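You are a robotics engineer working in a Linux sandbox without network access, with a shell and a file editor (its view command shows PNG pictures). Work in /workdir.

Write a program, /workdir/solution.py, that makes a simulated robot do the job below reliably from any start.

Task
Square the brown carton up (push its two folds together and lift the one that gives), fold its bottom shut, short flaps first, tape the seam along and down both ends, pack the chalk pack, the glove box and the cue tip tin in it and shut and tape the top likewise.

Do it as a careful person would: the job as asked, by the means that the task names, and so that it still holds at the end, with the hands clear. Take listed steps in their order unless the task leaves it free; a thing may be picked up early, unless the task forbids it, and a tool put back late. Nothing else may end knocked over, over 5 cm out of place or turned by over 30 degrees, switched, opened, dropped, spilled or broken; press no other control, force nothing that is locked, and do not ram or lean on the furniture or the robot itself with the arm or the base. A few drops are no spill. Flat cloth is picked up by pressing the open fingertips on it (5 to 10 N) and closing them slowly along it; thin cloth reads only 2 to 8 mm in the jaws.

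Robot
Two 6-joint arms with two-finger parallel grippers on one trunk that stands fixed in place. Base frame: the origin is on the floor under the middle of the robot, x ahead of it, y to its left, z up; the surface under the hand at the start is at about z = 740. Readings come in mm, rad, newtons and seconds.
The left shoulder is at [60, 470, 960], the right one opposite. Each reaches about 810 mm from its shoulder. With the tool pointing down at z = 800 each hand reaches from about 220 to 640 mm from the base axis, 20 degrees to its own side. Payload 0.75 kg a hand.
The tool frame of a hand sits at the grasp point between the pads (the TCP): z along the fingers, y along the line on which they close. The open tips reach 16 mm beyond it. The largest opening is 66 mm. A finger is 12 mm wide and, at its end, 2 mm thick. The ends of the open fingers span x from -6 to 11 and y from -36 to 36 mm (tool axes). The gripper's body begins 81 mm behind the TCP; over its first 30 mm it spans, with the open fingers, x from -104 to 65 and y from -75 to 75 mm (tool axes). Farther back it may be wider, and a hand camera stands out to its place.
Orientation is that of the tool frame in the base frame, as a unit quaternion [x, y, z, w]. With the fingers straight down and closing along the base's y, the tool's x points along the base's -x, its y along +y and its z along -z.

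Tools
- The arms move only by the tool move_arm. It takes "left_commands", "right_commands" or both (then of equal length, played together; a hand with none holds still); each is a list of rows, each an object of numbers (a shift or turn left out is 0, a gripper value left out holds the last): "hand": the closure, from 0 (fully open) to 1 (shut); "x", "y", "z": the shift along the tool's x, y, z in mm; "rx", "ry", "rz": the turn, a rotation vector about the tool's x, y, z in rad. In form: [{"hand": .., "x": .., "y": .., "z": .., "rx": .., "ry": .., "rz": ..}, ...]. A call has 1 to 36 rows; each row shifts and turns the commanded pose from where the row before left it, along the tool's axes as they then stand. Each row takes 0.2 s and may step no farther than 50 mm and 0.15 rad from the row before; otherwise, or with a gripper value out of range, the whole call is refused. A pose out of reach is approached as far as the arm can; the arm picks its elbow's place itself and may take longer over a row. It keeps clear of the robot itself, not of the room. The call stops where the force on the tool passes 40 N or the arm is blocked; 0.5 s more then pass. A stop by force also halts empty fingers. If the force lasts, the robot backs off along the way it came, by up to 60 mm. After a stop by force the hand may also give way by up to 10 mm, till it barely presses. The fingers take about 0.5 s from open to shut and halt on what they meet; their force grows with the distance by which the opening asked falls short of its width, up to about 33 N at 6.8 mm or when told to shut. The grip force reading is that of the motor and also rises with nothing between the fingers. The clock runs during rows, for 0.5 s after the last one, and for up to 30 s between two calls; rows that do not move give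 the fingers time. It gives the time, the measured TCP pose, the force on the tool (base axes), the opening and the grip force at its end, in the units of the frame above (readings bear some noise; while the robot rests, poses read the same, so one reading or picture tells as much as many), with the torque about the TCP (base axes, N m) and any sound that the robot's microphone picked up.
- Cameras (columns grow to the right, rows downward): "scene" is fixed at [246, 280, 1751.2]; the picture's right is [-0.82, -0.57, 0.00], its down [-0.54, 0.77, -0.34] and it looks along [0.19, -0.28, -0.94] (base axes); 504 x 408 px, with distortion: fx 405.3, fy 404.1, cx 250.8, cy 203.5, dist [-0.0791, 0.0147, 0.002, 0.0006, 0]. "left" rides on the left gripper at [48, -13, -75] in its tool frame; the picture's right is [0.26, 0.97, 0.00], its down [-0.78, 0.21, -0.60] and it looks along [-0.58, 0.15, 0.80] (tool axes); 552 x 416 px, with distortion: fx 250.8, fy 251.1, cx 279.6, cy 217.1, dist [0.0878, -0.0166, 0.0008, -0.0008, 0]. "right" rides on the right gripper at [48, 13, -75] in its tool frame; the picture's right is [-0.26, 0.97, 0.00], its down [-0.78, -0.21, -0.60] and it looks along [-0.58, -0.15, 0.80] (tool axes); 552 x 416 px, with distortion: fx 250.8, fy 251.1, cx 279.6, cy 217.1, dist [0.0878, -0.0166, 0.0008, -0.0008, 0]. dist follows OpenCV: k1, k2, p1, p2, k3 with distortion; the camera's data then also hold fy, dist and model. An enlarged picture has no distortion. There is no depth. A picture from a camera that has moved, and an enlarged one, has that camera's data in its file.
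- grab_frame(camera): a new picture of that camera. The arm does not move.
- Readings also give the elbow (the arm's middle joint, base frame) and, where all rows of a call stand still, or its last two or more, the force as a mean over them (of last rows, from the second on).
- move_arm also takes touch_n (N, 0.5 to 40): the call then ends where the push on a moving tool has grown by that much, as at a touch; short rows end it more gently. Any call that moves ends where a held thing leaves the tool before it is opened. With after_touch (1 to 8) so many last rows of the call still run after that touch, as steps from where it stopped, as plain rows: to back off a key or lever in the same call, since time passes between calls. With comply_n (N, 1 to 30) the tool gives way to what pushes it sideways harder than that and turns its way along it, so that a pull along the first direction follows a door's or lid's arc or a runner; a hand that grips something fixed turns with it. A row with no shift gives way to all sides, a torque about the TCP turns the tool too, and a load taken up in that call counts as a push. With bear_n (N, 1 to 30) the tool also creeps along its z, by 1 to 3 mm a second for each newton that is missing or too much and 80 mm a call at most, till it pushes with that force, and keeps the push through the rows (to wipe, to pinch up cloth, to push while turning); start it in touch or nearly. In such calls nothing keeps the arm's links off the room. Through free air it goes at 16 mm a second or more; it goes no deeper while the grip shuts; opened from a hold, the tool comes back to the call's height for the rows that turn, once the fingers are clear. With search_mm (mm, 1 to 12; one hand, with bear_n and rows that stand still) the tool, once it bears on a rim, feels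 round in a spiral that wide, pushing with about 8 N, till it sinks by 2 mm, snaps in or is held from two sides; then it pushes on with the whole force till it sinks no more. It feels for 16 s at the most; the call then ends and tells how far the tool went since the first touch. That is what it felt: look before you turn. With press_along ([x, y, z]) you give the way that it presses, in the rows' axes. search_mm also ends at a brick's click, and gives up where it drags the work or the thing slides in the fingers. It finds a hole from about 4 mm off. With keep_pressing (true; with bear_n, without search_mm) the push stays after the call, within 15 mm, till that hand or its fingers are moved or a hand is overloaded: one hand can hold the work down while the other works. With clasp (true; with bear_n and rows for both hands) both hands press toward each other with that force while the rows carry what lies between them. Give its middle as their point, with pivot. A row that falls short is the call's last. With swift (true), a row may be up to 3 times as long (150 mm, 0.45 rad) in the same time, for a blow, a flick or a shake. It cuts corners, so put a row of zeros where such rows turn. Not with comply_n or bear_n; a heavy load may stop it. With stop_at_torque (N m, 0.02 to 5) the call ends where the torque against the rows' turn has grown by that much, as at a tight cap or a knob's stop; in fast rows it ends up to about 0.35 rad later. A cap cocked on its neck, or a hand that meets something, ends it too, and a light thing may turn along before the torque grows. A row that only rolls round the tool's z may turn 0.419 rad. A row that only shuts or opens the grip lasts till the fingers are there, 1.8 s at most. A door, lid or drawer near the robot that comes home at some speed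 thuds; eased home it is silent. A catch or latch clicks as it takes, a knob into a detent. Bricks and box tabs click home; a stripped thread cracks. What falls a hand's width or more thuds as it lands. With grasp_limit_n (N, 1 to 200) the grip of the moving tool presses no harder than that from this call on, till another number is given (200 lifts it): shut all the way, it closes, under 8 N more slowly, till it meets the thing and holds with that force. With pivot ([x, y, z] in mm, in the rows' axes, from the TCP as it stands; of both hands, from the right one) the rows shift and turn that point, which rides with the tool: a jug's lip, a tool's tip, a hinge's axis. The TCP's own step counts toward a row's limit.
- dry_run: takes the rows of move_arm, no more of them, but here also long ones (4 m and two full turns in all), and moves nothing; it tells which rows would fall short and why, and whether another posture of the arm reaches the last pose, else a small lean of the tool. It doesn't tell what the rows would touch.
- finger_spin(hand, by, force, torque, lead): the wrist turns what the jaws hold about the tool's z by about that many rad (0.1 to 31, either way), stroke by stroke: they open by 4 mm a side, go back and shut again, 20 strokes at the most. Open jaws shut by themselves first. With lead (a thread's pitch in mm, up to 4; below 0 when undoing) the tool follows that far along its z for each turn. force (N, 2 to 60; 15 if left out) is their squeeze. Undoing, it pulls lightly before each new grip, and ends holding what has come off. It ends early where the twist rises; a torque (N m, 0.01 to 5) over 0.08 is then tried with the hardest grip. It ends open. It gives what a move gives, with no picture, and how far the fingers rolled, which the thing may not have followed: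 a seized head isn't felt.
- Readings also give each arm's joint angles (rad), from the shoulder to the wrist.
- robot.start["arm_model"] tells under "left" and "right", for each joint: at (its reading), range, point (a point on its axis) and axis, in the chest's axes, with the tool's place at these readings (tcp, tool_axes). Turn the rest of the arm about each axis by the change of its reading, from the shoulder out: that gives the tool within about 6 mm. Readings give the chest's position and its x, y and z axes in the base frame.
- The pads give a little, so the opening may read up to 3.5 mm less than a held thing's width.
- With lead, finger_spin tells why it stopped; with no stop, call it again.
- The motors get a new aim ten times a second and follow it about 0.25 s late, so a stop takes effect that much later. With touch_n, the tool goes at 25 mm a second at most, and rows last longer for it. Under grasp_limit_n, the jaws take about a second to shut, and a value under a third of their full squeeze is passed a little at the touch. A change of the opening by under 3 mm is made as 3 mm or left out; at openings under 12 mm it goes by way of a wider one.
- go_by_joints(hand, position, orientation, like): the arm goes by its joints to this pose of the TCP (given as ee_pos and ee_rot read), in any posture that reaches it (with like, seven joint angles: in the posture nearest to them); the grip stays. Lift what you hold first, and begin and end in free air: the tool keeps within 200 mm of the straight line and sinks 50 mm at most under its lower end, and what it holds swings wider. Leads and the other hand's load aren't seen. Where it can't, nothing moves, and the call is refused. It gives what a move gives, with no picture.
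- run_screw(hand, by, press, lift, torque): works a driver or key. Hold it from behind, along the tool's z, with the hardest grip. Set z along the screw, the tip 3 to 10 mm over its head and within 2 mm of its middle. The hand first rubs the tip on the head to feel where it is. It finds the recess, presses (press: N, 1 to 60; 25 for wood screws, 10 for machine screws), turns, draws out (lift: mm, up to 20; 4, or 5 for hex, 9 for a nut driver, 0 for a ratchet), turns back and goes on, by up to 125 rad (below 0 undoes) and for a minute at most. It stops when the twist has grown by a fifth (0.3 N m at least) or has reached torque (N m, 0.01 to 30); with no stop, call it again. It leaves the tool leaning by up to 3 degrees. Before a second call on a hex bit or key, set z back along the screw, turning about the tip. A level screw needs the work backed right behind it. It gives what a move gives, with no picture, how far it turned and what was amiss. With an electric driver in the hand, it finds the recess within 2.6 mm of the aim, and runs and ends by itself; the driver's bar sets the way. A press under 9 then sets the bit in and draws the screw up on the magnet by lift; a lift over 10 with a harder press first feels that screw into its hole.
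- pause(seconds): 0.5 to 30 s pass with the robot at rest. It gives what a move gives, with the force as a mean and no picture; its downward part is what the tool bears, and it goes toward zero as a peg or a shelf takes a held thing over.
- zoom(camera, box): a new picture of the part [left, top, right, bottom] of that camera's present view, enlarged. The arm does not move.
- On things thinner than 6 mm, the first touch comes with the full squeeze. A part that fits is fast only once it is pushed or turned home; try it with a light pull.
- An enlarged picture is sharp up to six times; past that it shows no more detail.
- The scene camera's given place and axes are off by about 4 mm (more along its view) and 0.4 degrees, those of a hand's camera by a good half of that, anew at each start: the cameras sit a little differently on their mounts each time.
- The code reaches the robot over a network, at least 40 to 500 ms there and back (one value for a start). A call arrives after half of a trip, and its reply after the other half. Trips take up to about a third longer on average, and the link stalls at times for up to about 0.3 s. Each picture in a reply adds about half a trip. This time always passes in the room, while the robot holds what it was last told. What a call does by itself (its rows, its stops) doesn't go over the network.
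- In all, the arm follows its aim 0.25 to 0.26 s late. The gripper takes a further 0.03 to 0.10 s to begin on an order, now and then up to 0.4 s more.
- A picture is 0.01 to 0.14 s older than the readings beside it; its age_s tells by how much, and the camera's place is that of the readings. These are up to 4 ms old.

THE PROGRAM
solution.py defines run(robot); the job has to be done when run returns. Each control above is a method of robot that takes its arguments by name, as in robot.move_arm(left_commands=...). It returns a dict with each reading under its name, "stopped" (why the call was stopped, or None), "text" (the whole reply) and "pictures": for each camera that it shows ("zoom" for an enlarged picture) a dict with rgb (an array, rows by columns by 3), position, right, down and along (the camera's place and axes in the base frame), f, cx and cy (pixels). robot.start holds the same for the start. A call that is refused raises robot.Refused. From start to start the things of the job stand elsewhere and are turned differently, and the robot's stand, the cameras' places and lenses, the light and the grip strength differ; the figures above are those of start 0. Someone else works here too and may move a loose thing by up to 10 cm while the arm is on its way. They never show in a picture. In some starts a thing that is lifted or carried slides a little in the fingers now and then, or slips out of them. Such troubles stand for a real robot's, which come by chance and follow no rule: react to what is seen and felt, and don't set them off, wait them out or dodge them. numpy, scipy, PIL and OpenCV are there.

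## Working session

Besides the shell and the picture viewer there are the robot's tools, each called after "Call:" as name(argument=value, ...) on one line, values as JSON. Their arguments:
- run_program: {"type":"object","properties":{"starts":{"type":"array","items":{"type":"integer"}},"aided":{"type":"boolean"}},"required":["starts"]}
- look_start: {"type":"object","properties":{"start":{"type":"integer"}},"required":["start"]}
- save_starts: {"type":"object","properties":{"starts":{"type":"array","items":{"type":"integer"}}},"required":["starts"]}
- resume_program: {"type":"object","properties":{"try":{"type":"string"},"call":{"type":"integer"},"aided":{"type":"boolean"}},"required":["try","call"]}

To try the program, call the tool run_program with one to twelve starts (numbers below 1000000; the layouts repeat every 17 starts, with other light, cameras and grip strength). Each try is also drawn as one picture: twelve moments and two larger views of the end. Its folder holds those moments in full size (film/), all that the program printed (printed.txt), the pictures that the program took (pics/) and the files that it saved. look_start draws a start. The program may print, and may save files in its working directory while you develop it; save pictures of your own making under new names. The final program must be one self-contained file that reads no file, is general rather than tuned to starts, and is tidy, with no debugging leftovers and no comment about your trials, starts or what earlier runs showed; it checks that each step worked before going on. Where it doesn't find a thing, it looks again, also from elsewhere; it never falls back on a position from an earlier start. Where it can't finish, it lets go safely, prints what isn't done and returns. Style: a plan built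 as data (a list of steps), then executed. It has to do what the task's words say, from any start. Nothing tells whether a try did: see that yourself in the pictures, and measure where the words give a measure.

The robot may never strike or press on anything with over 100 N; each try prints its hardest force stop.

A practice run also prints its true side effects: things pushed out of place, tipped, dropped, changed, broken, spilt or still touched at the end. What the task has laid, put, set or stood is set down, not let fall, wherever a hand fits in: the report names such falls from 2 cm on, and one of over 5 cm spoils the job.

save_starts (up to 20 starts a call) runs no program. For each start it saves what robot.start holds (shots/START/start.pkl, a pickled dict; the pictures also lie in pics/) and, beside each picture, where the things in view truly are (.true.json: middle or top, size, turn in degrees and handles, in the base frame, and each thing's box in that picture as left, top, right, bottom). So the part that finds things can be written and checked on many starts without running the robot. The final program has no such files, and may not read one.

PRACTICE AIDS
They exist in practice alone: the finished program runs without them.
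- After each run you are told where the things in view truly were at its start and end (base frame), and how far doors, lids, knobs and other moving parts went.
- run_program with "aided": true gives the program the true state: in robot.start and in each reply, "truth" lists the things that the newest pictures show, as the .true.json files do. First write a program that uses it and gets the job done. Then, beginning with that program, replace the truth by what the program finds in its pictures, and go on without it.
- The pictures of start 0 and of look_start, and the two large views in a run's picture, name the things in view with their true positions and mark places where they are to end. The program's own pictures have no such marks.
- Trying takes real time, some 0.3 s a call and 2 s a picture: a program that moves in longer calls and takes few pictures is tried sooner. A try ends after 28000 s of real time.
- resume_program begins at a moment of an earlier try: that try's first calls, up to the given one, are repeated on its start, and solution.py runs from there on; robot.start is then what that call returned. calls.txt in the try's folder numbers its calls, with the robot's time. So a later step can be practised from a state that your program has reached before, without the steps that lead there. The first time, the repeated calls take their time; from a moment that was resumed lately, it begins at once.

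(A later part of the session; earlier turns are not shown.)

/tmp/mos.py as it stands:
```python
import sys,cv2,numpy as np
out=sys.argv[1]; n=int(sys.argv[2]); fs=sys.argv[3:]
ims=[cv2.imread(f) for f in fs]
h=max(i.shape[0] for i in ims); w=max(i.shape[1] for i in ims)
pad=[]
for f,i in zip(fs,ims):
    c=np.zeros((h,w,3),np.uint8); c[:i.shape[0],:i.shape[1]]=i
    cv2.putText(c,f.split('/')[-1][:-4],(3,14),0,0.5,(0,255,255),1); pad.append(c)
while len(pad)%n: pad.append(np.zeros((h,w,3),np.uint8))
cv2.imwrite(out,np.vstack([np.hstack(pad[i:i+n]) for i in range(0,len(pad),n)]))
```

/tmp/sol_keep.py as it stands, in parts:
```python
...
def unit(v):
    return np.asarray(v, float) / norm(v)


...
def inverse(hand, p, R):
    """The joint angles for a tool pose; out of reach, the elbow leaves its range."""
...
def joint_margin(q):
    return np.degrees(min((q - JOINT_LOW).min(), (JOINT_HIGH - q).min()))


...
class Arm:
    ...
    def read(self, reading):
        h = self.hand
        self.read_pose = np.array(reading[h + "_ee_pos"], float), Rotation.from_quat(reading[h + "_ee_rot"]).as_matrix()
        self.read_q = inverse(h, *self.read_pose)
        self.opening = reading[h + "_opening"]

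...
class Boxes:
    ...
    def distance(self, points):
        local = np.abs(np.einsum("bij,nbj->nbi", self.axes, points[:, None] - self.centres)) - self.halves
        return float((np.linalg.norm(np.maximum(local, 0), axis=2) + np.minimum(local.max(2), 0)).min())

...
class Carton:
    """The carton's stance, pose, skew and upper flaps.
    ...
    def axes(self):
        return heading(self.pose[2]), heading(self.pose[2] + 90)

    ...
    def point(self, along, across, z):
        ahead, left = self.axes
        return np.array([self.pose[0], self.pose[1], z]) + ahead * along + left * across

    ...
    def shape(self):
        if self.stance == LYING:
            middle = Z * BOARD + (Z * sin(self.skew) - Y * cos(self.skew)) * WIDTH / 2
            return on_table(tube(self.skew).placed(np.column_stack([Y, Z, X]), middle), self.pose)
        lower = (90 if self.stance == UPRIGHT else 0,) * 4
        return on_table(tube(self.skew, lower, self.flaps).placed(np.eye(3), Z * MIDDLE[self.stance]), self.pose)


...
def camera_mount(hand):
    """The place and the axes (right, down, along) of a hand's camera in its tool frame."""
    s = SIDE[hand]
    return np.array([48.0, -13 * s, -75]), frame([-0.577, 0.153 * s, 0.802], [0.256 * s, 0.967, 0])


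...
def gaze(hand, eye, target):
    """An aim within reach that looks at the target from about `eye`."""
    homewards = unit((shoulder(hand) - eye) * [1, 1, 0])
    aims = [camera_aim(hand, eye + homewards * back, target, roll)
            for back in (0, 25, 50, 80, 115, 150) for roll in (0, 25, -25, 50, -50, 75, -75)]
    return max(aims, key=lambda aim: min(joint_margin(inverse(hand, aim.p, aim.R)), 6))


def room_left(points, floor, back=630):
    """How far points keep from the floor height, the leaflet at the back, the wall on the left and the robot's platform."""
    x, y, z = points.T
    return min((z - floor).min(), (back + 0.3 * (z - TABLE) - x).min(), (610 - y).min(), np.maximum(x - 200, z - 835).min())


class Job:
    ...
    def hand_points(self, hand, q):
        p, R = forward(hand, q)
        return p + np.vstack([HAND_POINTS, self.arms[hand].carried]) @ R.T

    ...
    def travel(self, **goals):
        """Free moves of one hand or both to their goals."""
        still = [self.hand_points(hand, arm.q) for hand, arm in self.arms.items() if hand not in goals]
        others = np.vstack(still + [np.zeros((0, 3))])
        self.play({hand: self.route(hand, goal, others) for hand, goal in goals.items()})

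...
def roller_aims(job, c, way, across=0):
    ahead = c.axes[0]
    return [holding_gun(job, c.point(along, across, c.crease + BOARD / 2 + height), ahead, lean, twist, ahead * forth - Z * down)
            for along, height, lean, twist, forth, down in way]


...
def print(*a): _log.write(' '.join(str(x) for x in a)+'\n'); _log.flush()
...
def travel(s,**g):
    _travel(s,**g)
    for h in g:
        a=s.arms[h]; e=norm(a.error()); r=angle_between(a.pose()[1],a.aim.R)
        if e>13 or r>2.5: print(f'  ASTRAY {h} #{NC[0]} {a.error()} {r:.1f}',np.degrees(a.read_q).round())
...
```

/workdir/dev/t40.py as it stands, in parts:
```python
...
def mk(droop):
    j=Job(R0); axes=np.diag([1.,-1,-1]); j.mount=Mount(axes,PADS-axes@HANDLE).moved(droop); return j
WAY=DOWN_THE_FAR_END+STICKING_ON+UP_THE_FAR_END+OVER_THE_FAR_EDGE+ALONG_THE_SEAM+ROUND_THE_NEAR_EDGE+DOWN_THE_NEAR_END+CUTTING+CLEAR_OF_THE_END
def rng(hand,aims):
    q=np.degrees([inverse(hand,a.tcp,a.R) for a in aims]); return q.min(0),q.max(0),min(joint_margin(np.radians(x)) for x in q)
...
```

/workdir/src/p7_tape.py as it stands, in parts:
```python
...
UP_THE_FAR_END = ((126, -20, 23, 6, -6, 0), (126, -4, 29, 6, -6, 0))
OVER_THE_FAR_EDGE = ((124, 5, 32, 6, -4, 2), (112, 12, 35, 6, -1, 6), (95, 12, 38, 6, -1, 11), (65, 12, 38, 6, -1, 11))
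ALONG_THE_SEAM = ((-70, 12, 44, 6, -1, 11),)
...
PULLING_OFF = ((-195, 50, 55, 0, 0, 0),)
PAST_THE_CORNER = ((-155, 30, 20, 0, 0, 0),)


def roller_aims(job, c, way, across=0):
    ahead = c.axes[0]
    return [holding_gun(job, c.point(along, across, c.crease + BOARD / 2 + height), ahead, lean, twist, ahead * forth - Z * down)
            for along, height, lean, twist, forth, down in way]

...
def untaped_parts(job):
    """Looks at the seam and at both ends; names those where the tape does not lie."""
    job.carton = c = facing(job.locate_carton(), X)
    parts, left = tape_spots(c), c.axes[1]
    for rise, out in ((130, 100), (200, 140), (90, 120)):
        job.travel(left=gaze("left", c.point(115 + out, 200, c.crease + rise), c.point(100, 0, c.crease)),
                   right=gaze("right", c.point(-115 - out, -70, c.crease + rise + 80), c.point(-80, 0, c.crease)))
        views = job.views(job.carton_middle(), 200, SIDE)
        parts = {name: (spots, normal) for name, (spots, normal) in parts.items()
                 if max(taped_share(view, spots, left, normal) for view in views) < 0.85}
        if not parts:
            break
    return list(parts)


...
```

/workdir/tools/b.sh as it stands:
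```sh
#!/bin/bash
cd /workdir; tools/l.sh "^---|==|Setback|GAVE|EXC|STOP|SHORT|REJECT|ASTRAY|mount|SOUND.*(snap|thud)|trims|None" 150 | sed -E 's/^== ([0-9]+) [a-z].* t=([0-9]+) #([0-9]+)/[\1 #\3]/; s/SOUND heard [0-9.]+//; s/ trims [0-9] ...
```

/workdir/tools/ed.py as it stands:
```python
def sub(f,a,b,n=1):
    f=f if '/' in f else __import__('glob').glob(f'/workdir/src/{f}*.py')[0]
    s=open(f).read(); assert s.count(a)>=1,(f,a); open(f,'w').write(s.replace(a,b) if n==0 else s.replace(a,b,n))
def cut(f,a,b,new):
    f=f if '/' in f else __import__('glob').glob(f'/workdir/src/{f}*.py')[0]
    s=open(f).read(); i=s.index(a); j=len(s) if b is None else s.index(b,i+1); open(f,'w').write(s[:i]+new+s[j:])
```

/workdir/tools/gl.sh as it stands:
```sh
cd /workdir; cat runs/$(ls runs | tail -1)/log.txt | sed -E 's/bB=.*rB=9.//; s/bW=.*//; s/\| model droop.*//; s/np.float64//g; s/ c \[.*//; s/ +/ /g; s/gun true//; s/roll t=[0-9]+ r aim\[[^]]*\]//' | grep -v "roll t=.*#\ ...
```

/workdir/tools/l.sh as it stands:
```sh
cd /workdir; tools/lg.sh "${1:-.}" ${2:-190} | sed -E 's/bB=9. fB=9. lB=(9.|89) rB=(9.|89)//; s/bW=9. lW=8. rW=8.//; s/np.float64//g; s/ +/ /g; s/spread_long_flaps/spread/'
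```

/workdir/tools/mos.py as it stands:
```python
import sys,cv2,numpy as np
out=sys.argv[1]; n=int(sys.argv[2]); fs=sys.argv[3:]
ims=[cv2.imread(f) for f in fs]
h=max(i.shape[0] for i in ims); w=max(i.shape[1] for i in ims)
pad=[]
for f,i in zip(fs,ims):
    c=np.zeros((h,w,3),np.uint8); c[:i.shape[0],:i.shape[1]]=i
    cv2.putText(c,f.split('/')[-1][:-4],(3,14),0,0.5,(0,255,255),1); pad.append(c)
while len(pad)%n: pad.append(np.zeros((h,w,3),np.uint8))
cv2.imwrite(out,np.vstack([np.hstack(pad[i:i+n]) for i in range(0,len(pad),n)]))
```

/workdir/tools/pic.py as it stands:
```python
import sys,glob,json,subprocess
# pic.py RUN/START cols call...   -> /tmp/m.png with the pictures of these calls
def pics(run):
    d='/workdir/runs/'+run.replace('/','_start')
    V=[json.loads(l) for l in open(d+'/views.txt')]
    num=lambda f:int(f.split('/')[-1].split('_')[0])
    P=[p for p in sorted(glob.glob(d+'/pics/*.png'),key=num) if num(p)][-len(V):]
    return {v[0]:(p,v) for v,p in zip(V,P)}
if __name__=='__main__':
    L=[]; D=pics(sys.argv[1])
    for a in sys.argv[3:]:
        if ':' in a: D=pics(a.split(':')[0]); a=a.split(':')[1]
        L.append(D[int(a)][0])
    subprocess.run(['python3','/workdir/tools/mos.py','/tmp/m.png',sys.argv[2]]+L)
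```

Call:
resume_program(try="089_start41", call=221, aided=true)

```text
start 41: the program ran to its end; ended at 456 s after 4 calls; force stops 0; side effects: carton back bottom is still touched; carton front bottom is still touched; tape gun is still touched; picture: runs/091_start41/film.png
truly, at the start (base frame, mm): brown carton middle [344.0, -6.0, 742.0], turned -88.0 degrees; chalk pack middle [432.0, 296.0, 753.0], turned -161.0 degrees; brown carton inside top [300.0, -8.0, 818.0], turned -88.0 degrees; glove box middle [658.0, 180.0, 756.0], turned 106.0 degrees; cue tip tin middle [549.0, -10.0, 752.0], turned -177.0 degrees; brown carton back wall middle [350.0, -156.0, 751.0], turned to 178.0 degrees (shut 90.0, open 0.0); brown carton left wall middle [343.0, 29.0, 748.0], turned to 2.0 degrees (shut 90.0, open 0.0); brown carton back bottom flap middle [261.0, -159.0, 751.0], turned to 0.0 degrees (shut 90.0, open 0.0); brown carton back top flap middle [439.0, -152.0, 751.0], turned to 0.0 degrees (shut 90.0, open 0.0); brown carton front bottom flap middle [256.0, -9.0, 742.0], turned to 0.0 degrees (shut 90.0, open 0.0); brown carton front top flap middle [433.0, -3.0, 742.0], turned to 0.0 degrees (shut 90.0, open 0.0); brown carton left bottom flap middle [258.0, 26.0, 748.0], turned to 0.0 degrees (shut 90.0, open 0.0); brown carton left top flap middle [428.0, 32.0, 748.0], turned to 0.0 degrees (shut 90.0, open 0.0); red tape gun middle [437.0, -422.0, 769.0], turned 0.0 degrees
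truly, at the end (base frame, mm): brown carton middle [357.0, -195.0, 866.0], turned -2.0 degrees; chalk pack middle [432.0, 296.0, 753.0], turned -161.0 degrees; brown carton inside top [359.0, -119.0, 911.0], turned -2.0 degrees; glove box middle [518.0, 405.0, 756.0], turned 120.0 degrees; cue tip tin middle [519.0, 224.0, 752.0], turned 168.0 degrees; brown carton left bottom flap middle [288.0, -118.0, 913.0], turned to 90.0 degrees (shut 90.0, open 0.0); brown carton front bottom flap middle [358.0, -157.0, 917.0], turned to 90.3 degrees (shut 90.0, open 0.0); brown carton back bottom flap middle [365.0, -80.0, 917.0], turned to 90.3 degrees (shut 90.0, open 0.0); brown carton left wall middle [250.0, -115.0, 866.0], turned to 87.9 degrees (shut 90.0, open 0.0); brown carton back wall middle [367.0, -42.0, 866.0], turned to 92.1 degrees (shut 90.0, open 0.0); brown carton right bottom flap middle [435.0, -119.0, 913.0], turned to 90.2 degrees (shut 90.0, open 0.0); red tape gun middle [380.0, -124.0, 1073.0], turned 1.0 degrees; brown carton right wall middle [474.0, -122.0, 866.0], turned to 87.9 degrees (shut 90.0, open 0.0); brown carton left top flap middle [250.0, -115.0, 781.0], turned to -0.0 degrees (shut 90.0, open 0.0); brown carton right top flap middle [474.0, -122.0, 781.0], turned to -0.0 degrees (shut 90.0, open 0.0)
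truly, parts that move: brown carton back wall turns from 90 (shut) to 0 (open) degrees: 178 at the start, 92.1 to 178 on the way, 92.1 at the end; brown carton left wall turns from 90 (shut) to 0 (open) degrees: 2 at the start, 2 to 87.9 on the way, 87.9 at the end; brown carton back bottom flap turns from 90 (shut) to 0 (open) degrees: 0 at the start, 0 to 90.3 on the way, 90.3 at the end; brown carton back top flap turns from 90 (shut) to 0 (open) degrees: 0 at the start, 0 to 4.3 on the way, 4.1 at the end; brown carton front bottom flap turns from 90 (shut) to 0 (open) degrees: 0 at the start, 0 to 90.3 on the way, 90.3 at the end; brown carton front top flap turns from 90 (shut) to 0 (open) degrees: 0 at the start, -0.8 to 0.4 on the way, -0.7 at the end; brown carton left bottom flap turns from 90 (shut) to 0 (open) degrees: 0 at the start, 0 to 90 on the way, 90 at the end; brown carton left top flap turns from 90 (shut) to 0 (open) degrees: 0 at the start, 0 to 0 on the way, -0 at the end
foot_top_z': [740.0, 772.0]}
{'name': 'cue tip tin', 'centre': [519.0, 224.0, 752.0], 'size': [51.0, 51.0, 24.0], 'yaw': 168.0, 'tilt': 0, 'foot_top_z': [740.0, 764.0]}
{'name': 'brown carton left bottom flap', 'centre': [288.0, -118.0, 913.0], 'handles': [[319.0, -96.0, 913.0]], 'moves': 'turns', 'axis': [0.06, 1.0, 0.0], 'pivot': [250.0, -115.0, 913.0], 'now': 90.0, 'shut_open': [90.0, 0.0]}
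{'name': 'brown carton front bottom flap', 'centre': [358.0, -157.0, 917.0], 'handles': [[323.0, -126.0, 917.0]], 'moves': 'turns', 'axis': [-1.0, 0.03, 0.0], 'pivot': [357.0, -195.0, 917.0], 'now': 90.3, 'shut_open': [90.0, 0.0]}
{'name': 'brown carton back bottom flap', 'centre': [365.0, -80.0, 917.0], 'handles': [[400.0, -111.0, 917.0]], 'moves': 'turns', 'axis': [1.0, -0.03, 0.0], 'pivot': [367.0, -42.0, 917.0], 'now': 90.3, 'shut_open': [90.0, 0.0]}
{'name': 'brown carton left wall', 'centre': [250.0, -115.0, 866.0], 'moves': 'turns', 'axis': [0.0, 0.0, 1.0], 'pivot': [257.0, -40.0, 866.0], 'now': 87.9, 'shut_open': [90.0, 0.0]}
{'name': 'brown carton back wall', 'centre': [367.0, -42.0, 866.0], 'moves': 'turns', 'axis': [0.0, 0.0, 1.0], 'pivot': [476.0, -47.0, 866.0], 'now': 92.1, 'shut_open': [90.0, 0.0]}
{'name': 'brown carton right bottom flap', 'centre': [435.0, -119.0, 913.0], 'handles': [[404.0, -141.0, 913.0]], 'moves': 'turns', 'axis': [-0.06, -1.0, 0.0], 'pivot': [474.0, -122.0, 913.0], 'now': 90.1, 'shut_open': [90.0, 0.0]}
{'name': 'red tape gun', 'centre': [380.0, -124.0, 1073.0], 'size': [307.0, 125.0, 58.0], 'yaw': 1.0, 'tilt': 93, 'foot_top_z': [913.0, 1233.0], 'handles': [[309.0, -124.0, 1136.0]]}
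{'name': 'brown carton right wall', 'centre': [474.0, -122.0, 866.0], 'moves': 'turns', 'axis': [0.0, 0.0, 1.0], 'pivot': [467.0, -197.0, 866.0], 'now': 87.9, 'shut_open': [90.0, 0.0]}
{'name': 'brown carton left top flap', 'centre': [250.0, -115.0, 781.0], 'handles': [[250.0, -115.0, 752.0]], 'moves': 'turns', 'axis': [-0.06, -1.0, 0.0], 'pivot': [250.0, -115.0, 820.0], 'now': -0.0, 'shut_open': [90.0, 0.0]}
{'name': 'brown carton front top flap', 'centre': [357.0, -196.0, 778.0], 'handles': [[357.0, -196.0, 748.0]], 'moves': 'turns', 'axis': [1.0, -0.03, 0.0], 'pivot': [357.0, -195.0, 816.0], 'now': -0.7, 'shut_open': [90.0, 0.0]}
{'name': 'brown carton back top flap', 'centre': [366.0, -45.0, 778.0], 'handles': [[366.0, -47.0, 748.0]], 'moves': 'turns', 'axis': [-1.0, 0.03, 0.0], 'pivot': [367.0, -42.0, 816.0], 'now': 4.1, 'shut_open': [90.0, 0.0]}
```

```bash
cd /workdir && head -20 runs/091_start41/printed.txt | cut -c1-200; ls runs/091_start41 runs/091_start41/pics | tail -30; tail -8 runs/091_start41/calls.txt; grep -n "#22[0-9] " runs/089_start41/texts.txt | cut -c1-300; python3 tools/mos.py /tmp/m.png 2 $(ls runs/091_start41/pics/*.png | tail -4)
```

```text
clock: 453.3
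left_ee_pos: [325.9, -115.8, 928.9]
left_ee_rot: [0.892, -0.238, 0.375, 0.078]
left_ft_force: [-0.7, -1.3, 14.7]
left_ft_torque: [-0.4, 0.03, -0.16]
left_opening: 65.5
left_grasp_force: 0.1
left_joint angles: [1.309, 0.75, 0.0, 1.049, -0.738, 0.902, -2.012]
left_elbow: [123.9, 229.9, 1139.0]
right_ee_pos: [308.7, -125.8, 1134.2]
right_ee_rot: [0.673, -0.672, 0.056, -0.305]
right_ft_force: [4.6, 3.2, 7.4]
right_ft_torque: [-0.04, -0.95, 0.1]
right_opening: 22.9
right_grasp_force: 29.7
right_joint angles: [1.07, -0.136, 0.0, 1.606, -0.3, 1.114, -0.449]
right_elbow: [68.9, -453.9, 1265.0]
left joints allow a turn about the tool's z of: [1.047, -5.061]
right joints allow a turn about the tool's z of: [3.491, -2.618]
chest position: [-0.2, 0.0, 960.0]
runs/091_start41:
calls.txt
film
film.png
pics
printed.txt
solution.py

runs/091_start41/pics:
263_zoom.json
263_zoom.png
264_left.json
264_left.png
265_right.json
265_right.png
266_scene.json
266_scene.png
218 441.4 s move_arm
219 443.1 s move_arm
220 446.4 s move_arm
221 453.3 s move_arm
222 453.7 s zoom
223 454.3 s grab_frame
224 454.8 s grab_frame
225 455.3 s grab_framegrep: runs/089_start41/texts.txt: No such file or directory
```

View /tmp/m.png

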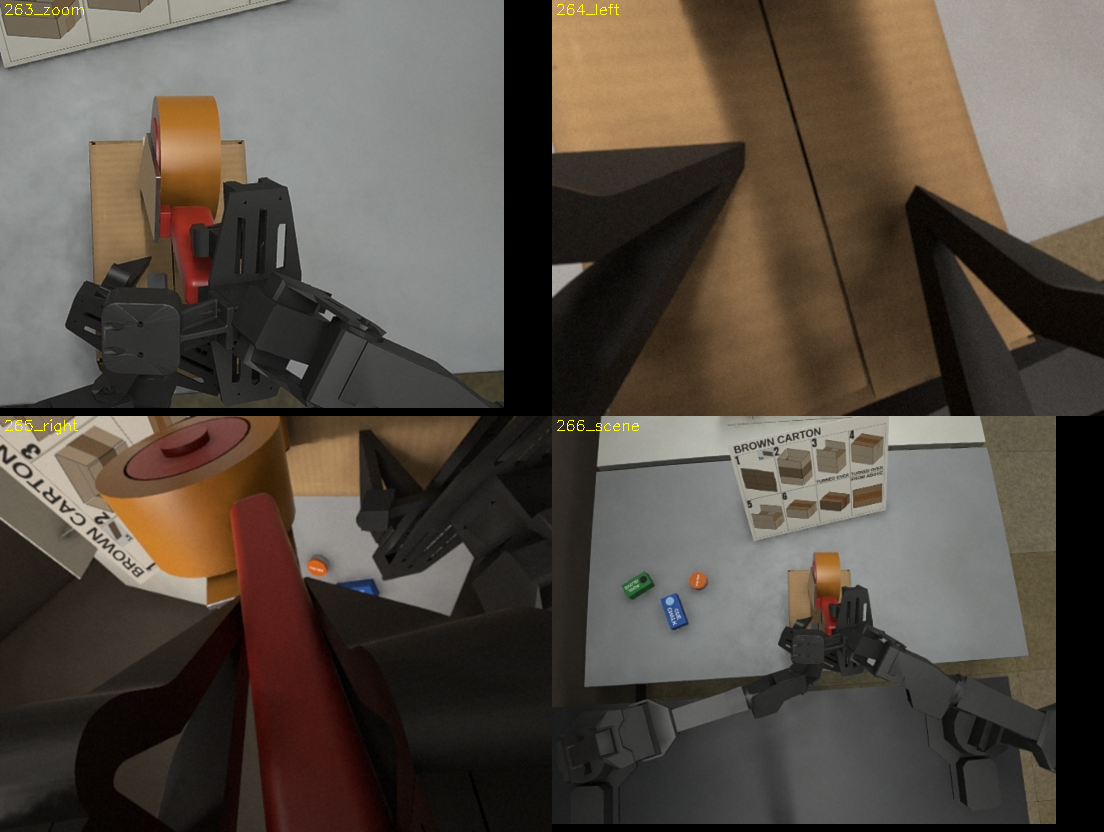

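```bash
cd /workdir && python3 - <<'E'
exec(open('tools/ed.py').read())
sub('p7',"OVER_THE_FAR_EDGE = ((124, 5, 32, 6, -4, 2), (112, 12, 35, 6, -1, 6), (95, 12, 38, 6, -1, 11), (65, 12, 38, 6, -1, 11))",
"OVER_THE_FAR_EDGE = ((125, 11, 32, 6, -5, 0), (118, 20, 34, 6, -2, 0), (104, 18, 36, 6, -1, 2), (92, 12, 38, 6, -1, 11),\n                     (65, 12, 38, 6, -1, 11))")
E
cat > /tmp/t.py <<'E'
__name__='x'
exec(open('/workdir/dev/t40.py').read())
for st in (INVERTED,UPRIGHT):
  for d in ((0,0,0),(12,12,4),(-12,-12,-4),(12,-12,0),(18,0,0),(-25,0,0),(18,-18,-6)):
    c=Carton(st,TAPING_POSE[st]+d)
    r=[round(rng('right',roller_aims(mk(dr),c,WAY))[2]) for dr in (63,72,84)]
    o=[]
    for rise,out in ((130,100),(200,140),(90,120)):
        g=gaze("left", c.point(115 + out, 200, c.crease + rise), c.point(100, 0, c.crease)); eye=g.p+g.R@camera_mount('left')[0]
        g2=gaze("right", c.point(-115 - out, -70, c.crease + rise + 80), c.point(-80, 0, c.crease)); eye2=g2.p+g2.R@camera_mount('right')[0]
        o.append((round(rng('left',[g])[2]),round(unit(eye-c.point(113,0,c.crease-22))@c.axes[0],2),round(rng('right',[g2])[2]),round(-unit(eye2-c.point(-113,0,c.crease-22))@c.axes[0],2)))
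    print(st,d,r,o)
E
python3 /tmp/t.py | sed 's/np.float64//g'; grep -E "^== 8|^== 9|^== 18|^== 19" runs/08[79]_start*/log.txt | awk '{print $1,$2,$NF}' | paste - - | head -30
```

```text
inverted (0, 0, 0) [43, 33, 16] [(28, (0.22), 42, (0.39)), (24, (0.13), 23, (0.42)), (24, (0.3), 50, (0.51))]
inverted (12, 12, 4) [34, 23, -11] [(17, (0.3), 45, (0.39)), (10, (0.14), 26, (0.42)), (19, (0.39), 54, (0.51))]
inverted (-12, -12, -4) [40, 32, 20] [(12, (0.22), 39, (0.39)), (7, (0.13), 20, (0.42)), (12, (0.3), 45, (0.51))]
inverted (12, -12, 0) [42, 32, 15] [(17, (0.22), 43, (0.39)), (13, (0.13), 25, (0.42)), (18, (0.3), 51, (0.51))]
inverted (18, 0, 0) [37, 27, 5] [(17, (0.22), 43, (0.39)), (13, (0.13), 25, (0.42)), (18, (0.3), 52, (0.51))]
inverted (-25, 0, 0) [41, 33, 21] [(17, (0.3), 40, (0.39)), (10, (0.14), 21, (0.42)), (18, (0.39), 47, (0.51))]
inverted (18, -18, -6) [43, 35, 18] [(14, (0.12), 40, (0.39)), (13, (0.03), 21, (0.42)), (14, (0.19), 47, (0.51))]
upright (0, 0, 0) [32, 42, 32] [(18, (0.38), 60, (0.39)), (11, (0.31), 42, (0.42)), (11, (0.47), 51, (0.51))]
upright (12, 12, 4) [32, 34, 21] [(25, (0.38), 57, (0.39)), (27, (0.31), 45, (0.42)), (19, (0.47), 46, (0.51))]
upright (-12, -12, -4) [33, 43, 36] [(23, (0.3), 57, (0.39)), (26, (0.23), 39, (0.42)), (16, (0.39), 55, (0.51))]
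upright (12, -12, 0) [32, 41, 31] [(25, (0.3), 59, (0.39)), (29, (0.23), 43, (0.42)), (17, (0.39), 49, (0.51))]
upright (18, 0, 0) [32, 37, 25] [(25, (0.3), 59, (0.39)), (29, (0.23), 43, (0.42)), (18, (0.39), 49, (0.51))]
upright (-25, 0, 0) [33, 42, 37] [(25, (0.38), 58, (0.39)), (27, (0.31), 40, (0.42)), (19, (0.47), 53, (0.51))]
upright (18, -18, -6) [33, 43, 33] [(21, (0.22), 58, (0.39)), (29, (0.13), 40, (0.42)), (14, (0.3), 53, (0.51))]
runs/087_start17/log.txt:== 8 #240	runs/087_start17/log.txt:== 9 #256
runs/087_start17/log.txt:== 18 #476	runs/087_start17/log.txt:== 19 #484
runs/087_start21/log.txt:== 8 #237	runs/087_start21/log.txt:== 9 #245
runs/087_start22/log.txt:== 8 #262	runs/087_start22/log.txt:== 9 #355
runs/087_start22/log.txt:== 18 #574	runs/087_start22/log.txt:== 19 #590
runs/087_start24/log.txt:== 8 #237	runs/087_start24/log.txt:== 9 #245
runs/087_start24/log.txt:== 18 #461	runs/087_start24/log.txt:== 19 #469
runs/087_start30/log.txt:== 8 #223	runs/087_start30/log.txt:== 9 #231
runs/087_start30/log.txt:== 18 #474	runs/087_start30/log.txt:== 19 #482
runs/087_start32/log.txt:== 8 #253	runs/087_start32/log.txt:== 9 #261
runs/087_start32/log.txt:== 18 #472	runs/087_start32/log.txt:== 19 #480
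runs/087_start33/log.txt:== 8 #258	runs/087_start33/log.txt:== 9 #274
runs/087_start33/log.txt:== 18 #484	runs/087_start33/log.txt:== 19 #492
runs/089_start21/log.txt:== 8 #237	runs/089_start22/log.txt:== 8 #244
runs/089_start22/log.txt:== 9 #260	runs/089_start22/log.txt:== 18 #474
runs/089_start22/log.txt:== 19 #482	runs/089_start25/log.txt:== 8 #324
runs/089_start25/log.txt:== 9 #340	runs/089_start25/log.txt:== 18 #558
runs/089_start25/log.txt:== 19 #566	runs/089_start36/log.txt:== 8 #223
runs/089_start36/log.txt:== 9 #239	runs/089_start36/log.txt:== 18 #488
runs/089_start36/log.txt:== 19 #496	runs/089_start40/log.txt:== 8 #244
runs/089_start41/log.txt:== 8 #237	runs/089_start43/log.txt:== 8 #238
runs/089_start50/log.txt:== 8 #253	
```

```bash
cd /workdir && cat > /tmp/t.py <<'E'
__name__='x'
exec(open('/workdir/dev/t40.py').read())
j=mk(80)
def ev(hand,s,out,side,rise):
  R=[]
  for st in (INVERTED,UPRIGHT):
    for d in ((0,0,0),(12,12,4),(-25,0,0),(18,-18,-6)):
      c=Carton(st,TAPING_POSE[st]+d)
      g=gaze(hand, c.point(s*(115 + out), side*SIDE[hand], c.crease + rise), c.point(s*90, 0, c.crease)); eye=g.p+g.R@camera_mount(hand)[0]
      q=inverse(hand,g.tcp,g.R); P=j.hand_points(hand,q)
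      R.append((joint_margin(q),s*unit(eye-c.point(s*113,0,c.crease-22))@c.axes[0],unit(eye-c.point(-s*95,0,c.crease))[2],room_left(P,TABLE+50),c.shape().distance(P),np.degrees(abs(q[3]))*-1,np.degrees(abs(q[5]))*-1))
  return np.min(R,0)
np.set_printoptions(precision=2)
for hand,s in (('right',1),('left',-1),('left',1),('right',-1)):
  for out,side,rise in ((100,120,130),(100,160,150),(120,140,180),(100,70,210),(120,100,170),(140,200,130),(130,260,100)):
    print(hand,s,out,side,rise,ev(hand,s,out,side,rise))
E
python3 /tmp/t.py
```

```text
right 1 100 120 130 [   9.67    0.12    0.38   70.37    1.6   -34.   -113.77]
right 1 100 160 150 [   8.75    0.21    0.4    84.24   34.97  -34.22 -118.16]
right 1 120 140 180 [   8.75    0.17    0.47   94.43   46.33  -28.32 -113.42]
right 1 100 70 210 [  6.15  -0.02   0.6   26.11  32.07 -48.29 -99.67]
right 1 120 100 170 [  10.47    0.06    0.48   87.17   23.73  -24.7  -107.36]
right 1 140 200 130 [   7.3     0.23    0.32   63.8    63.78  -43.2  -130.11]
right 1 130 260 100 [   6.49    0.27    0.23   21.7   100.41  -51.55 -143.07]
left -1 100 120 130 [ 36.62   0.47   0.36  69.99  18.75 -35.73 -30.86]
left -1 100 160 150 [ 37.08   0.4    0.4   92.87  44.52 -33.53 -29.28]
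left -1 120 140 180 [ 40.99   0.44   0.45 113.68  69.28 -29.96 -23.85]
left -1 100 70 210 [  9.01   0.39   0.55 135.9   56.42 -11.01 -68.28]
left -1 120 100 170 [ 23.36   0.49   0.44  98.39  54.63 -30.62 -19.55]
left -1 140 200 130 [ 26.84   0.49   0.31  87.26  84.99 -52.43 -57.04]
left -1 130 260 100 [  6.27   0.42   0.23  73.09 116.19 -96.51 -91.76]
left 1 100 120 130 [   6.77   -0.08    0.38  112.55   28.14  -35.27 -125.31]
left 1 100 160 150 [   6.75    0.02    0.4   124.21   55.18  -36.46 -129.5 ]
left 1 120 140 180 [   3.49   -0.01    0.47  141.22   73.49  -28.64 -119.77]
left 1 100 70 210 [ -10.77   -0.02    0.55  142.78   33.81  -35.89 -103.23]
left 1 120 100 170 [ -10.77    0.03    0.44  132.36   43.54  -47.84 -118.42]
left 1 140 200 130 [   6.85    0.14    0.31   85.47   81.94  -48.39 -142.83]
left 1 130 260 100 [   7.68    0.18    0.23   52.37  114.07  -59.33 -154.21]
right -1 100 120 130 [ 19.04   0.47   0.36  76.    18.25 -31.44 -31.03]
right -1 100 160 150 [ 25.26   0.4    0.4   98.67  42.87 -22.93 -35.65]
right -1 120 140 180 [ 36.6    0.44   0.45 119.75  66.46 -25.28 -24.7 ]
right -1 100 70 210 [ 39.78   0.39   0.55 131.44  69.51 -19.4  -14.16]
right -1 120 100 170 [ 39.22   0.49   0.44 104.53  52.12 -27.96 -28.98]
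right -1 140 200 130 [ 18.36   0.49   0.31  92.27  84.95 -40.97 -47.22]
right -1 130 260 100 [   6.99    0.42    0.23   76.69  116.63  -65.1  -119.63]
```

```bash
cd /workdir && cat > /tmp/t.py <<'E'
__name__='x'
exec(open('/workdir/dev/t40.py').read())
j=mk(80)
def ev(hand,out,side,rise,tx,ty,tz):
  R=[];s=1
  for st in (INVERTED,UPRIGHT):
    for d in ((0,0,0),(-25,0,0),(18,-18,-6)):
      c=Carton(st,TAPING_POSE[st]+d)
      g=gaze(hand, c.point(s*(115 + out), side*SIDE[hand], c.crease + rise), c.point(tx, ty*SIDE[hand], c.crease+tz)); pl,ax=camera_mount(hand); eye=g.p+g.R@pl
      q=inverse(hand,g.tcp,g.R); P=j.hand_points(hand,q)
      S=np.array([c.point(113.5,y,c.crease-dz) for y in (-60,60) for dz in (10,34)]); L=(S-eye)@(g.R@ax); uv=L[:,:2]/L[:,2:]*251+[279,217]
      R.append((joint_margin(q),s*unit(eye-c.point(s*113,0,c.crease-22))@c.axes[0],room_left(P,TABLE+50),c.shape().distance(P),uv[:,0].min(),552-uv[:,0].max(),uv[:,1].min(),416-uv[:,1].max()))
  return np.min(R,0)
np.set_printoptions(precision=2)
for hand in SIDE:
  A=[(ev(hand,*o),o) for o in product((100,130),(120,170,220),(70,110,150),(130,180,230),(0,60),(-30,))]
  A=[a for a in A if a[0][0]>5 and a[0][2]>25 and a[0][3]>30 and a[0][4:].min()>25]
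  for a in sorted(A,key=lambda a:-a[0][1])[:8]: print(hand,a[1],a[0])
E
python3 /tmp/t.py; python3 tools/pic.py 089/36 3 229 230 231 233 234 235 237 238 239
```

```text
left (130, 220, 70, 230, 0, -30) [ 11.48   0.32  42.06  95.7  112.13 298.96 120.18 157.35]
left (100, 220, 70, 230, 0, -30) [ 12.66   0.31  51.15  79.6  105.93 301.06  39.92 154.74]
left (130, 170, 70, 180, 0, -30) [  8.74   0.27  57.82  61.35 176.   268.11 188.02 193.29]
left (130, 170, 70, 230, 0, -30) [  6.28   0.27  53.42  49.25  85.33 302.79 183.87 136.63]
left (130, 170, 70, 230, 60, -30) [  7.02   0.27  43.57  39.2  114.14 284.38 205.16 126.55]
left (130, 220, 70, 130, 0, -30) [ 12.     0.22  61.19  79.32 224.39 242.58 132.99 239.94]
left (130, 220, 70, 180, 0, -30) [  7.4    0.22  40.79  91.82 181.61 272.13 153.1  203.88]
left (130, 220, 70, 180, 60, -30) [  6.88   0.22  53.6   93.75 208.21 246.52 164.02 197.32]
right (130, 120, 70, 180, 0, -30) [ 12.39   0.57  29.43  46.53 307.52 101.83  59.99 196.47]
right (100, 120, 110, 180, 0, -30) [  8.3    0.5   45.57  43.19 312.41 124.28  54.59 188.81]
right (130, 170, 70, 130, 0, -30) [  7.13   0.48  31.95  46.68 258.18 205.29  88.85 230.46]
right (100, 170, 70, 130, 0, -30) [  6.1    0.47  37.8   36.94 262.92 204.89  65.31 228.02]
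right (100, 170, 70, 180, 60, -30) [  6.54   0.47  27.51  49.64 301.49 155.26  81.03 171.22]
right (130, 120, 150, 230, 0, -30) [  8.8    0.45  43.32  69.12 355.7   79.39  68.89 168.25]
right (100, 120, 150, 230, 0, -30) [  8.47   0.44  46.18  62.36 359.53  71.01  41.78 162.86]
right (100, 170, 110, 130, 0, -30) [  6.05   0.43  48.2   41.81 262.16 211.81  81.31 224.9 ]
```

View /tmp/m.png

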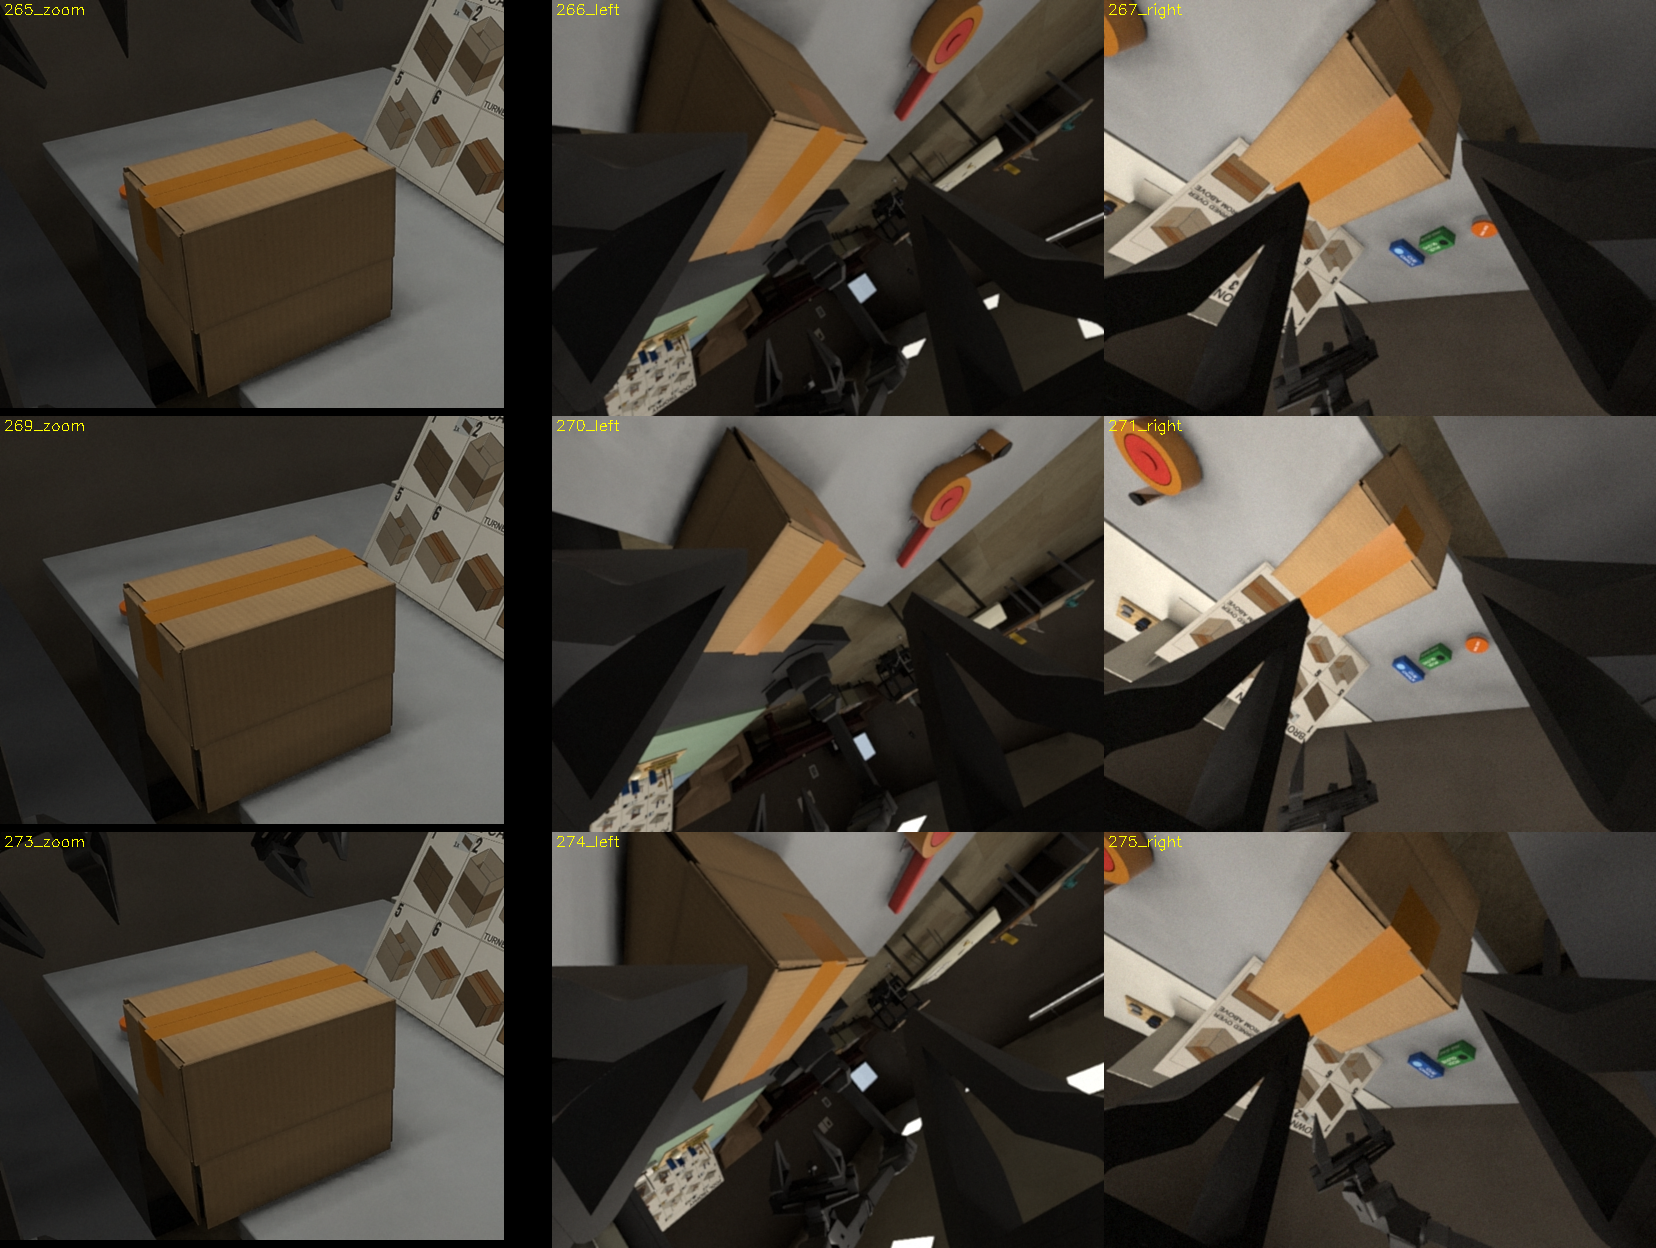

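```bash
cd /workdir && python3 - <<'E'
exec(open('tools/ed.py').read())
sub('p7','''    for rise, out in ((130, 100), (200, 140), (90, 120)):
        job.travel(left=gaze("left", c.point(115 + out, 200, c.crease + rise), c.point(100, 0, c.crease)),
                   right=gaze("right", c.point(-115 - out, -70, c.crease + rise + 80), c.point(-80, 0, c.crease)))
''','''    for look in INSPECTIONS:
        job.travel(**{hand: gaze(hand, c.point(along, across, c.crease + rise), c.point(target, 0, c.crease - 30))
                      for hand, (along, across, rise, target) in look.items()})
''')
sub('p7','''PAST_THE_CORNER = ((-155, 30, 20, 0, 0, 0),)
''','''PAST_THE_CORNER = ((-155, 30, 20, 0, 0, 0),)

# The cameras' places along, across and over the taped carton, and the points of its middle line that they look at.
INSPECTIONS = ({"left": (-215, 160, 150, -60), "right": (215, -120, 110, 180)},
               {"left": (245, 220, 70, 230), "right": (-215, -70, 210, -60)},
               {"left": (-235, 120, 190, -60), "right": (245, -120, 150, 230)})
''')
E
cat > /tmp/t.py <<'E'
__name__='x'
exec(open('/workdir/dev/t40.py').read())
j=mk(80)
np.set_printoptions(precision=2)
for look in INSPECTIONS:
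 for hand,(along,across,rise,target) in look.items():
  R=[];s=np.sign(along)
  for st in (INVERTED,UPRIGHT):
    for d in ((0,0,0),(-25,0,0),(18,-18,-6),(18,18,6),(-18,-18,6),(30,0,0)):
      c=Carton(st,TAPING_POSE[st]+d)
      g=gaze(hand, c.point(along, across, c.crease + rise), c.point(target, 0, c.crease - 30)); pl,ax=camera_mount(hand); eye=g.p+g.R@pl
      q=inverse(hand,g.tcp,g.R); P=j.hand_points(hand,q)
      S=np.array([c.point(s*113.5,y,c.crease-dz) for y in (-60,60) for dz in (10,34)]); L=(S-eye)@(g.R@ax); uv=L[:,:2]/L[:,2:]*251+[279,217]
      R.append((joint_margin(q),s*unit(eye-c.point(s*113,0,c.crease-22))@c.axes[0],room_left(P,TABLE+50),c.shape().distance(P),uv[:,0].min(),552-uv[:,0].max(),uv[:,1].min(),416-uv[:,1].max()))
  print(hand,along,np.min(R,0))
E
python3 /tmp/t.py; tools/b.sh >/dev/null; sed -n '/^== 1 /,/^== 2 /p' runs/089_start25/log.txt | cut -c1-170; sed -n '/^== 12 /,/^== 13 /p' runs/089_start36/log.txt | cut -c1-170;  sed -n '/^== 10 /,/^== 13 /p' runs/089_start25/log.txt | cut -c1-170
```

```text
left -215 [ 37.51   0.4   86.99  44.32 208.96 275.16  70.34 229.64]
right 215 [  8.3    0.28  45.57  13.8  312.41 124.28  29.13 186.97]
left 245 [  8.53   0.32  31.38  94.69 107.51 296.75  50.98 155.35]
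right -215 [ 38.52   0.39 131.88  68.99 255.43 198.09  57.62 243.74]
left -235 [ 17.59   0.45 116.46  67.62 207.46 255.56  67.95 231.22]
right 245 [  8.8    0.36  41.61  53.61 354.99  79.1   68.89 165.44]
== 1 clear the work area t=219 #161
  cue tip tin #164 [407.9 255.7   0. ] m96 err [-1.1  1.7 -0. ] 
  glove box #164 [496.5 156.5  51.3] m208 err [-0.5  2.5  0.3] 
  chalk pack #164 [616.2 196.7  71.5] m673 err [0.2 3.7 0.5] 
  glove box #167 [497.1 156.   51.2] m255 err [0.1 2.  0.2] 
  cue tip tin #180 [408.4 255.1   0. ] m109 err [-0.6  1.1  0. ] 
  glove box #180 [518.7 250.2 -89.4] m210 err [-1.3  2.2  0.6] 
  chalk pack #180 [616.2 196.4  71.4] m666 err [0.2 3.4 0.4] 
  DRAW chalk pack [616.2 196.4  71.4] [619.6 226.9 766. ] [538.8 266.6 766. ]
  d t=260 l aim[538.8 266.6 846. ] err[-1.9 -0.5 -4.1] re0.9 F[ 0.   0.  -3.7] op0.0
  cue tip tin #188 [406.3 255.9   0. ] m96 err [-2.7  1.9 -0. ] 
  glove box #188 [498.6 255.2 -80.9] m197 err [-2.4  2.2  0.1] 
  chalk pack #188 [548.9 234.9 -80.3] m231 err [-2.1  2.9  0.7] 
  chalk pack #191 [549.5 235.  -80.3] m308 err [-1.5  3.   0.7] 
  STOP 286.4 stopped in row 9 (left hand): the held thing left the tool; the commanded pose is now the measured one
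Setback while trying to clear the work area: a move was stopped: stopped in row 9 (left hand): the held thing left the tool; the commanded pose is now the measured one
  cue tip tin #204 [407.5 257.4   0. ] m98 err [-1.5  3.4  0. ] 
  glove box #204 [495.6 257.4 -81. ] m212 err [-1.4  4.4  0. ] 
  chalk pack #204 [525.6 433.6 -31.3] m1030 err [-1.4  6.6  0.7] 
  tape gun #207 [ 490.2 -458.7    5.3] m2476 err [6.2 4.3 0.3] 
== 2 square the carton up t=295 #207
== 12 pack the glove box t=522 #300
  carton #304 [411.2 -20.3  -0.1  88.1 -23.4   0.7 -25.4  -1.4] n297 s0.96 d1.3  err [-2.8 -0.  -0.1]  bB=90 rB=90 bt=-22 ft=-24 bW=92 rW=88 ch[-28. -10. 760.]
  cue tip tin #307 [337.3 217.8  -0. ] m134 err [-0.7 -0.2  0. ] 
  glove box #307 [458.6 222.   11.9] m92 err [ 0.6 -0.  -0.1] 
  glove box #310 None n0 s0.00 d10.0 err None [458. 222. 756.]
  glove box #315 [458.8 222.   12. ] m98 err [ 0.8  0.  -0. ] 
  glove box #318 None n0 s0.00 d10.0 err None [458. 222. 756.]
  glove box #323 [458.7 222.   12. ] m97 err [ 0.7 -0.   0. ] 
  glove box #326 None n0 s0.00 d10.0 err None [458. 222. 756.]
  glove box #331 [458.5 221.8  12. ] m83 err [ 0.5 -0.2 -0. ] 
  glove box #334 [456.6 222.   11.6] m142 err [-1.4  0.  -0.4] 
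  carton #343 [410.8 -17.8   0.2  88.2 -23.6  -1.1 -35.8  -0.1] n186 s0.94 d1.8  err [-3.2  2.5  0.2]  bB=90 fB=90 lB=90 rB=90 bt=-22 ft=-24 bW=92 lW=88 rW=88 gl[ -1. -22
== 13 pack the cue tip tin t=608 #353
== 10 spread the top's long flaps t=571 #358
  carton #361 [400.  -15.   -0.1  87.3   0.3  -0.1   1.1   2.6] n299 s1.00 d1.4  err [-2.   3.2 -0.1]  bB=90 rB=90 bW=92 lW=88 rW=88
  carton #365 [401.8 -15.5   0.3  87.6   1.1   1.3   1.1  -1.6] n74 s0.87 d1.6  err [-0.2  2.8  0.3]  bB=90 fB=90 lB=90 rB=90 bW=92 lW=88 rW=88
  carton #372 [397.1 -12.6   0.3  87.4 -26.8   0.3 -29.8   2.7] n343 s0.99 d1.3  err [-2.9  3.7  0.3]  bB=90 rB=90 bt=-32 ft=-26 bW=92 lW=88 rW=88
== 11 pack the chalk pack t=597 #372
  carton #375 [397.1 -12.7   0.3  87.4 -26.7   0.2 -29.9   2.8] n341 s0.99 d1.3  err [-2.9  3.5  0.3]  bB=90 rB=90 bt=-32 ft=-26 bW=92 lW=88 rW=88
  cue tip tin #378 [407.1 256.4   0. ] m97 err [-1.9  2.4  0. ] 
  glove box #378 [494.9 256.3 -80.8] m157 err [-2.1  3.3  0.2] 
  chalk pack #378 [524.7 432.4 -31.4] m1015 err [-2.3  5.4  0.6] 
  chalk pack #381 [523.  429.8 -31.2] m665 err [-4.   2.8  0.8] 
  carton #390 [397.8 -11.9   0.4  87.5 -25.8   0.2 -31.4   2.6] n203 s0.99 d1.8  err [-2.2  4.4  0.4]  bB=90 fB=90 lB=90 rB=90 bt=-32 ft=-26 bW=92 lW=88 rW=88 ch[  1. -21
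== 12 pack the glove box t=629 #396
  carton #400 [397.2 -15.1   0.3  87.4 -26.7   0.1 -30.    2.8] n346 s0.99 d1.3  err [-2.8  3.2  0.3]  bB=90 rB=90 bt=-32 ft=-26 bW=92 lW=88 rW=88 ch[-26. -16. 759.]
  cue tip tin #403 [407.8 255.6   0. ] m95 err [-1.2  1.6 -0. ] 
  glove box #403 [494.6 255.8 -80.9] m122 err [-2.4  2.8  0.1] 
  glove box #406 [494.8 256.1 -81. ] m330 err [-2.2  3.1  0. ] 
  carton #415 [398.  -13.4   0.3  87.5 -27.9  -0.  -28.4   2.2] n209 s0.99 d1.7  err [-2.   4.9  0.3]  bB=90 fB=90 lB=90 rB=90 bt=-32 ft=-26 bW=92 lW=88 rW=88 gl[ -0. -23
  ASTRAY left #424 [  3.    1.8 -12.8] 1.9 [-62.  42.  51.  18.  84.  82.]
== 13 pack the cue tip tin t=674 #425grep: runs/091_start41/log.txt: No such file or directory
```

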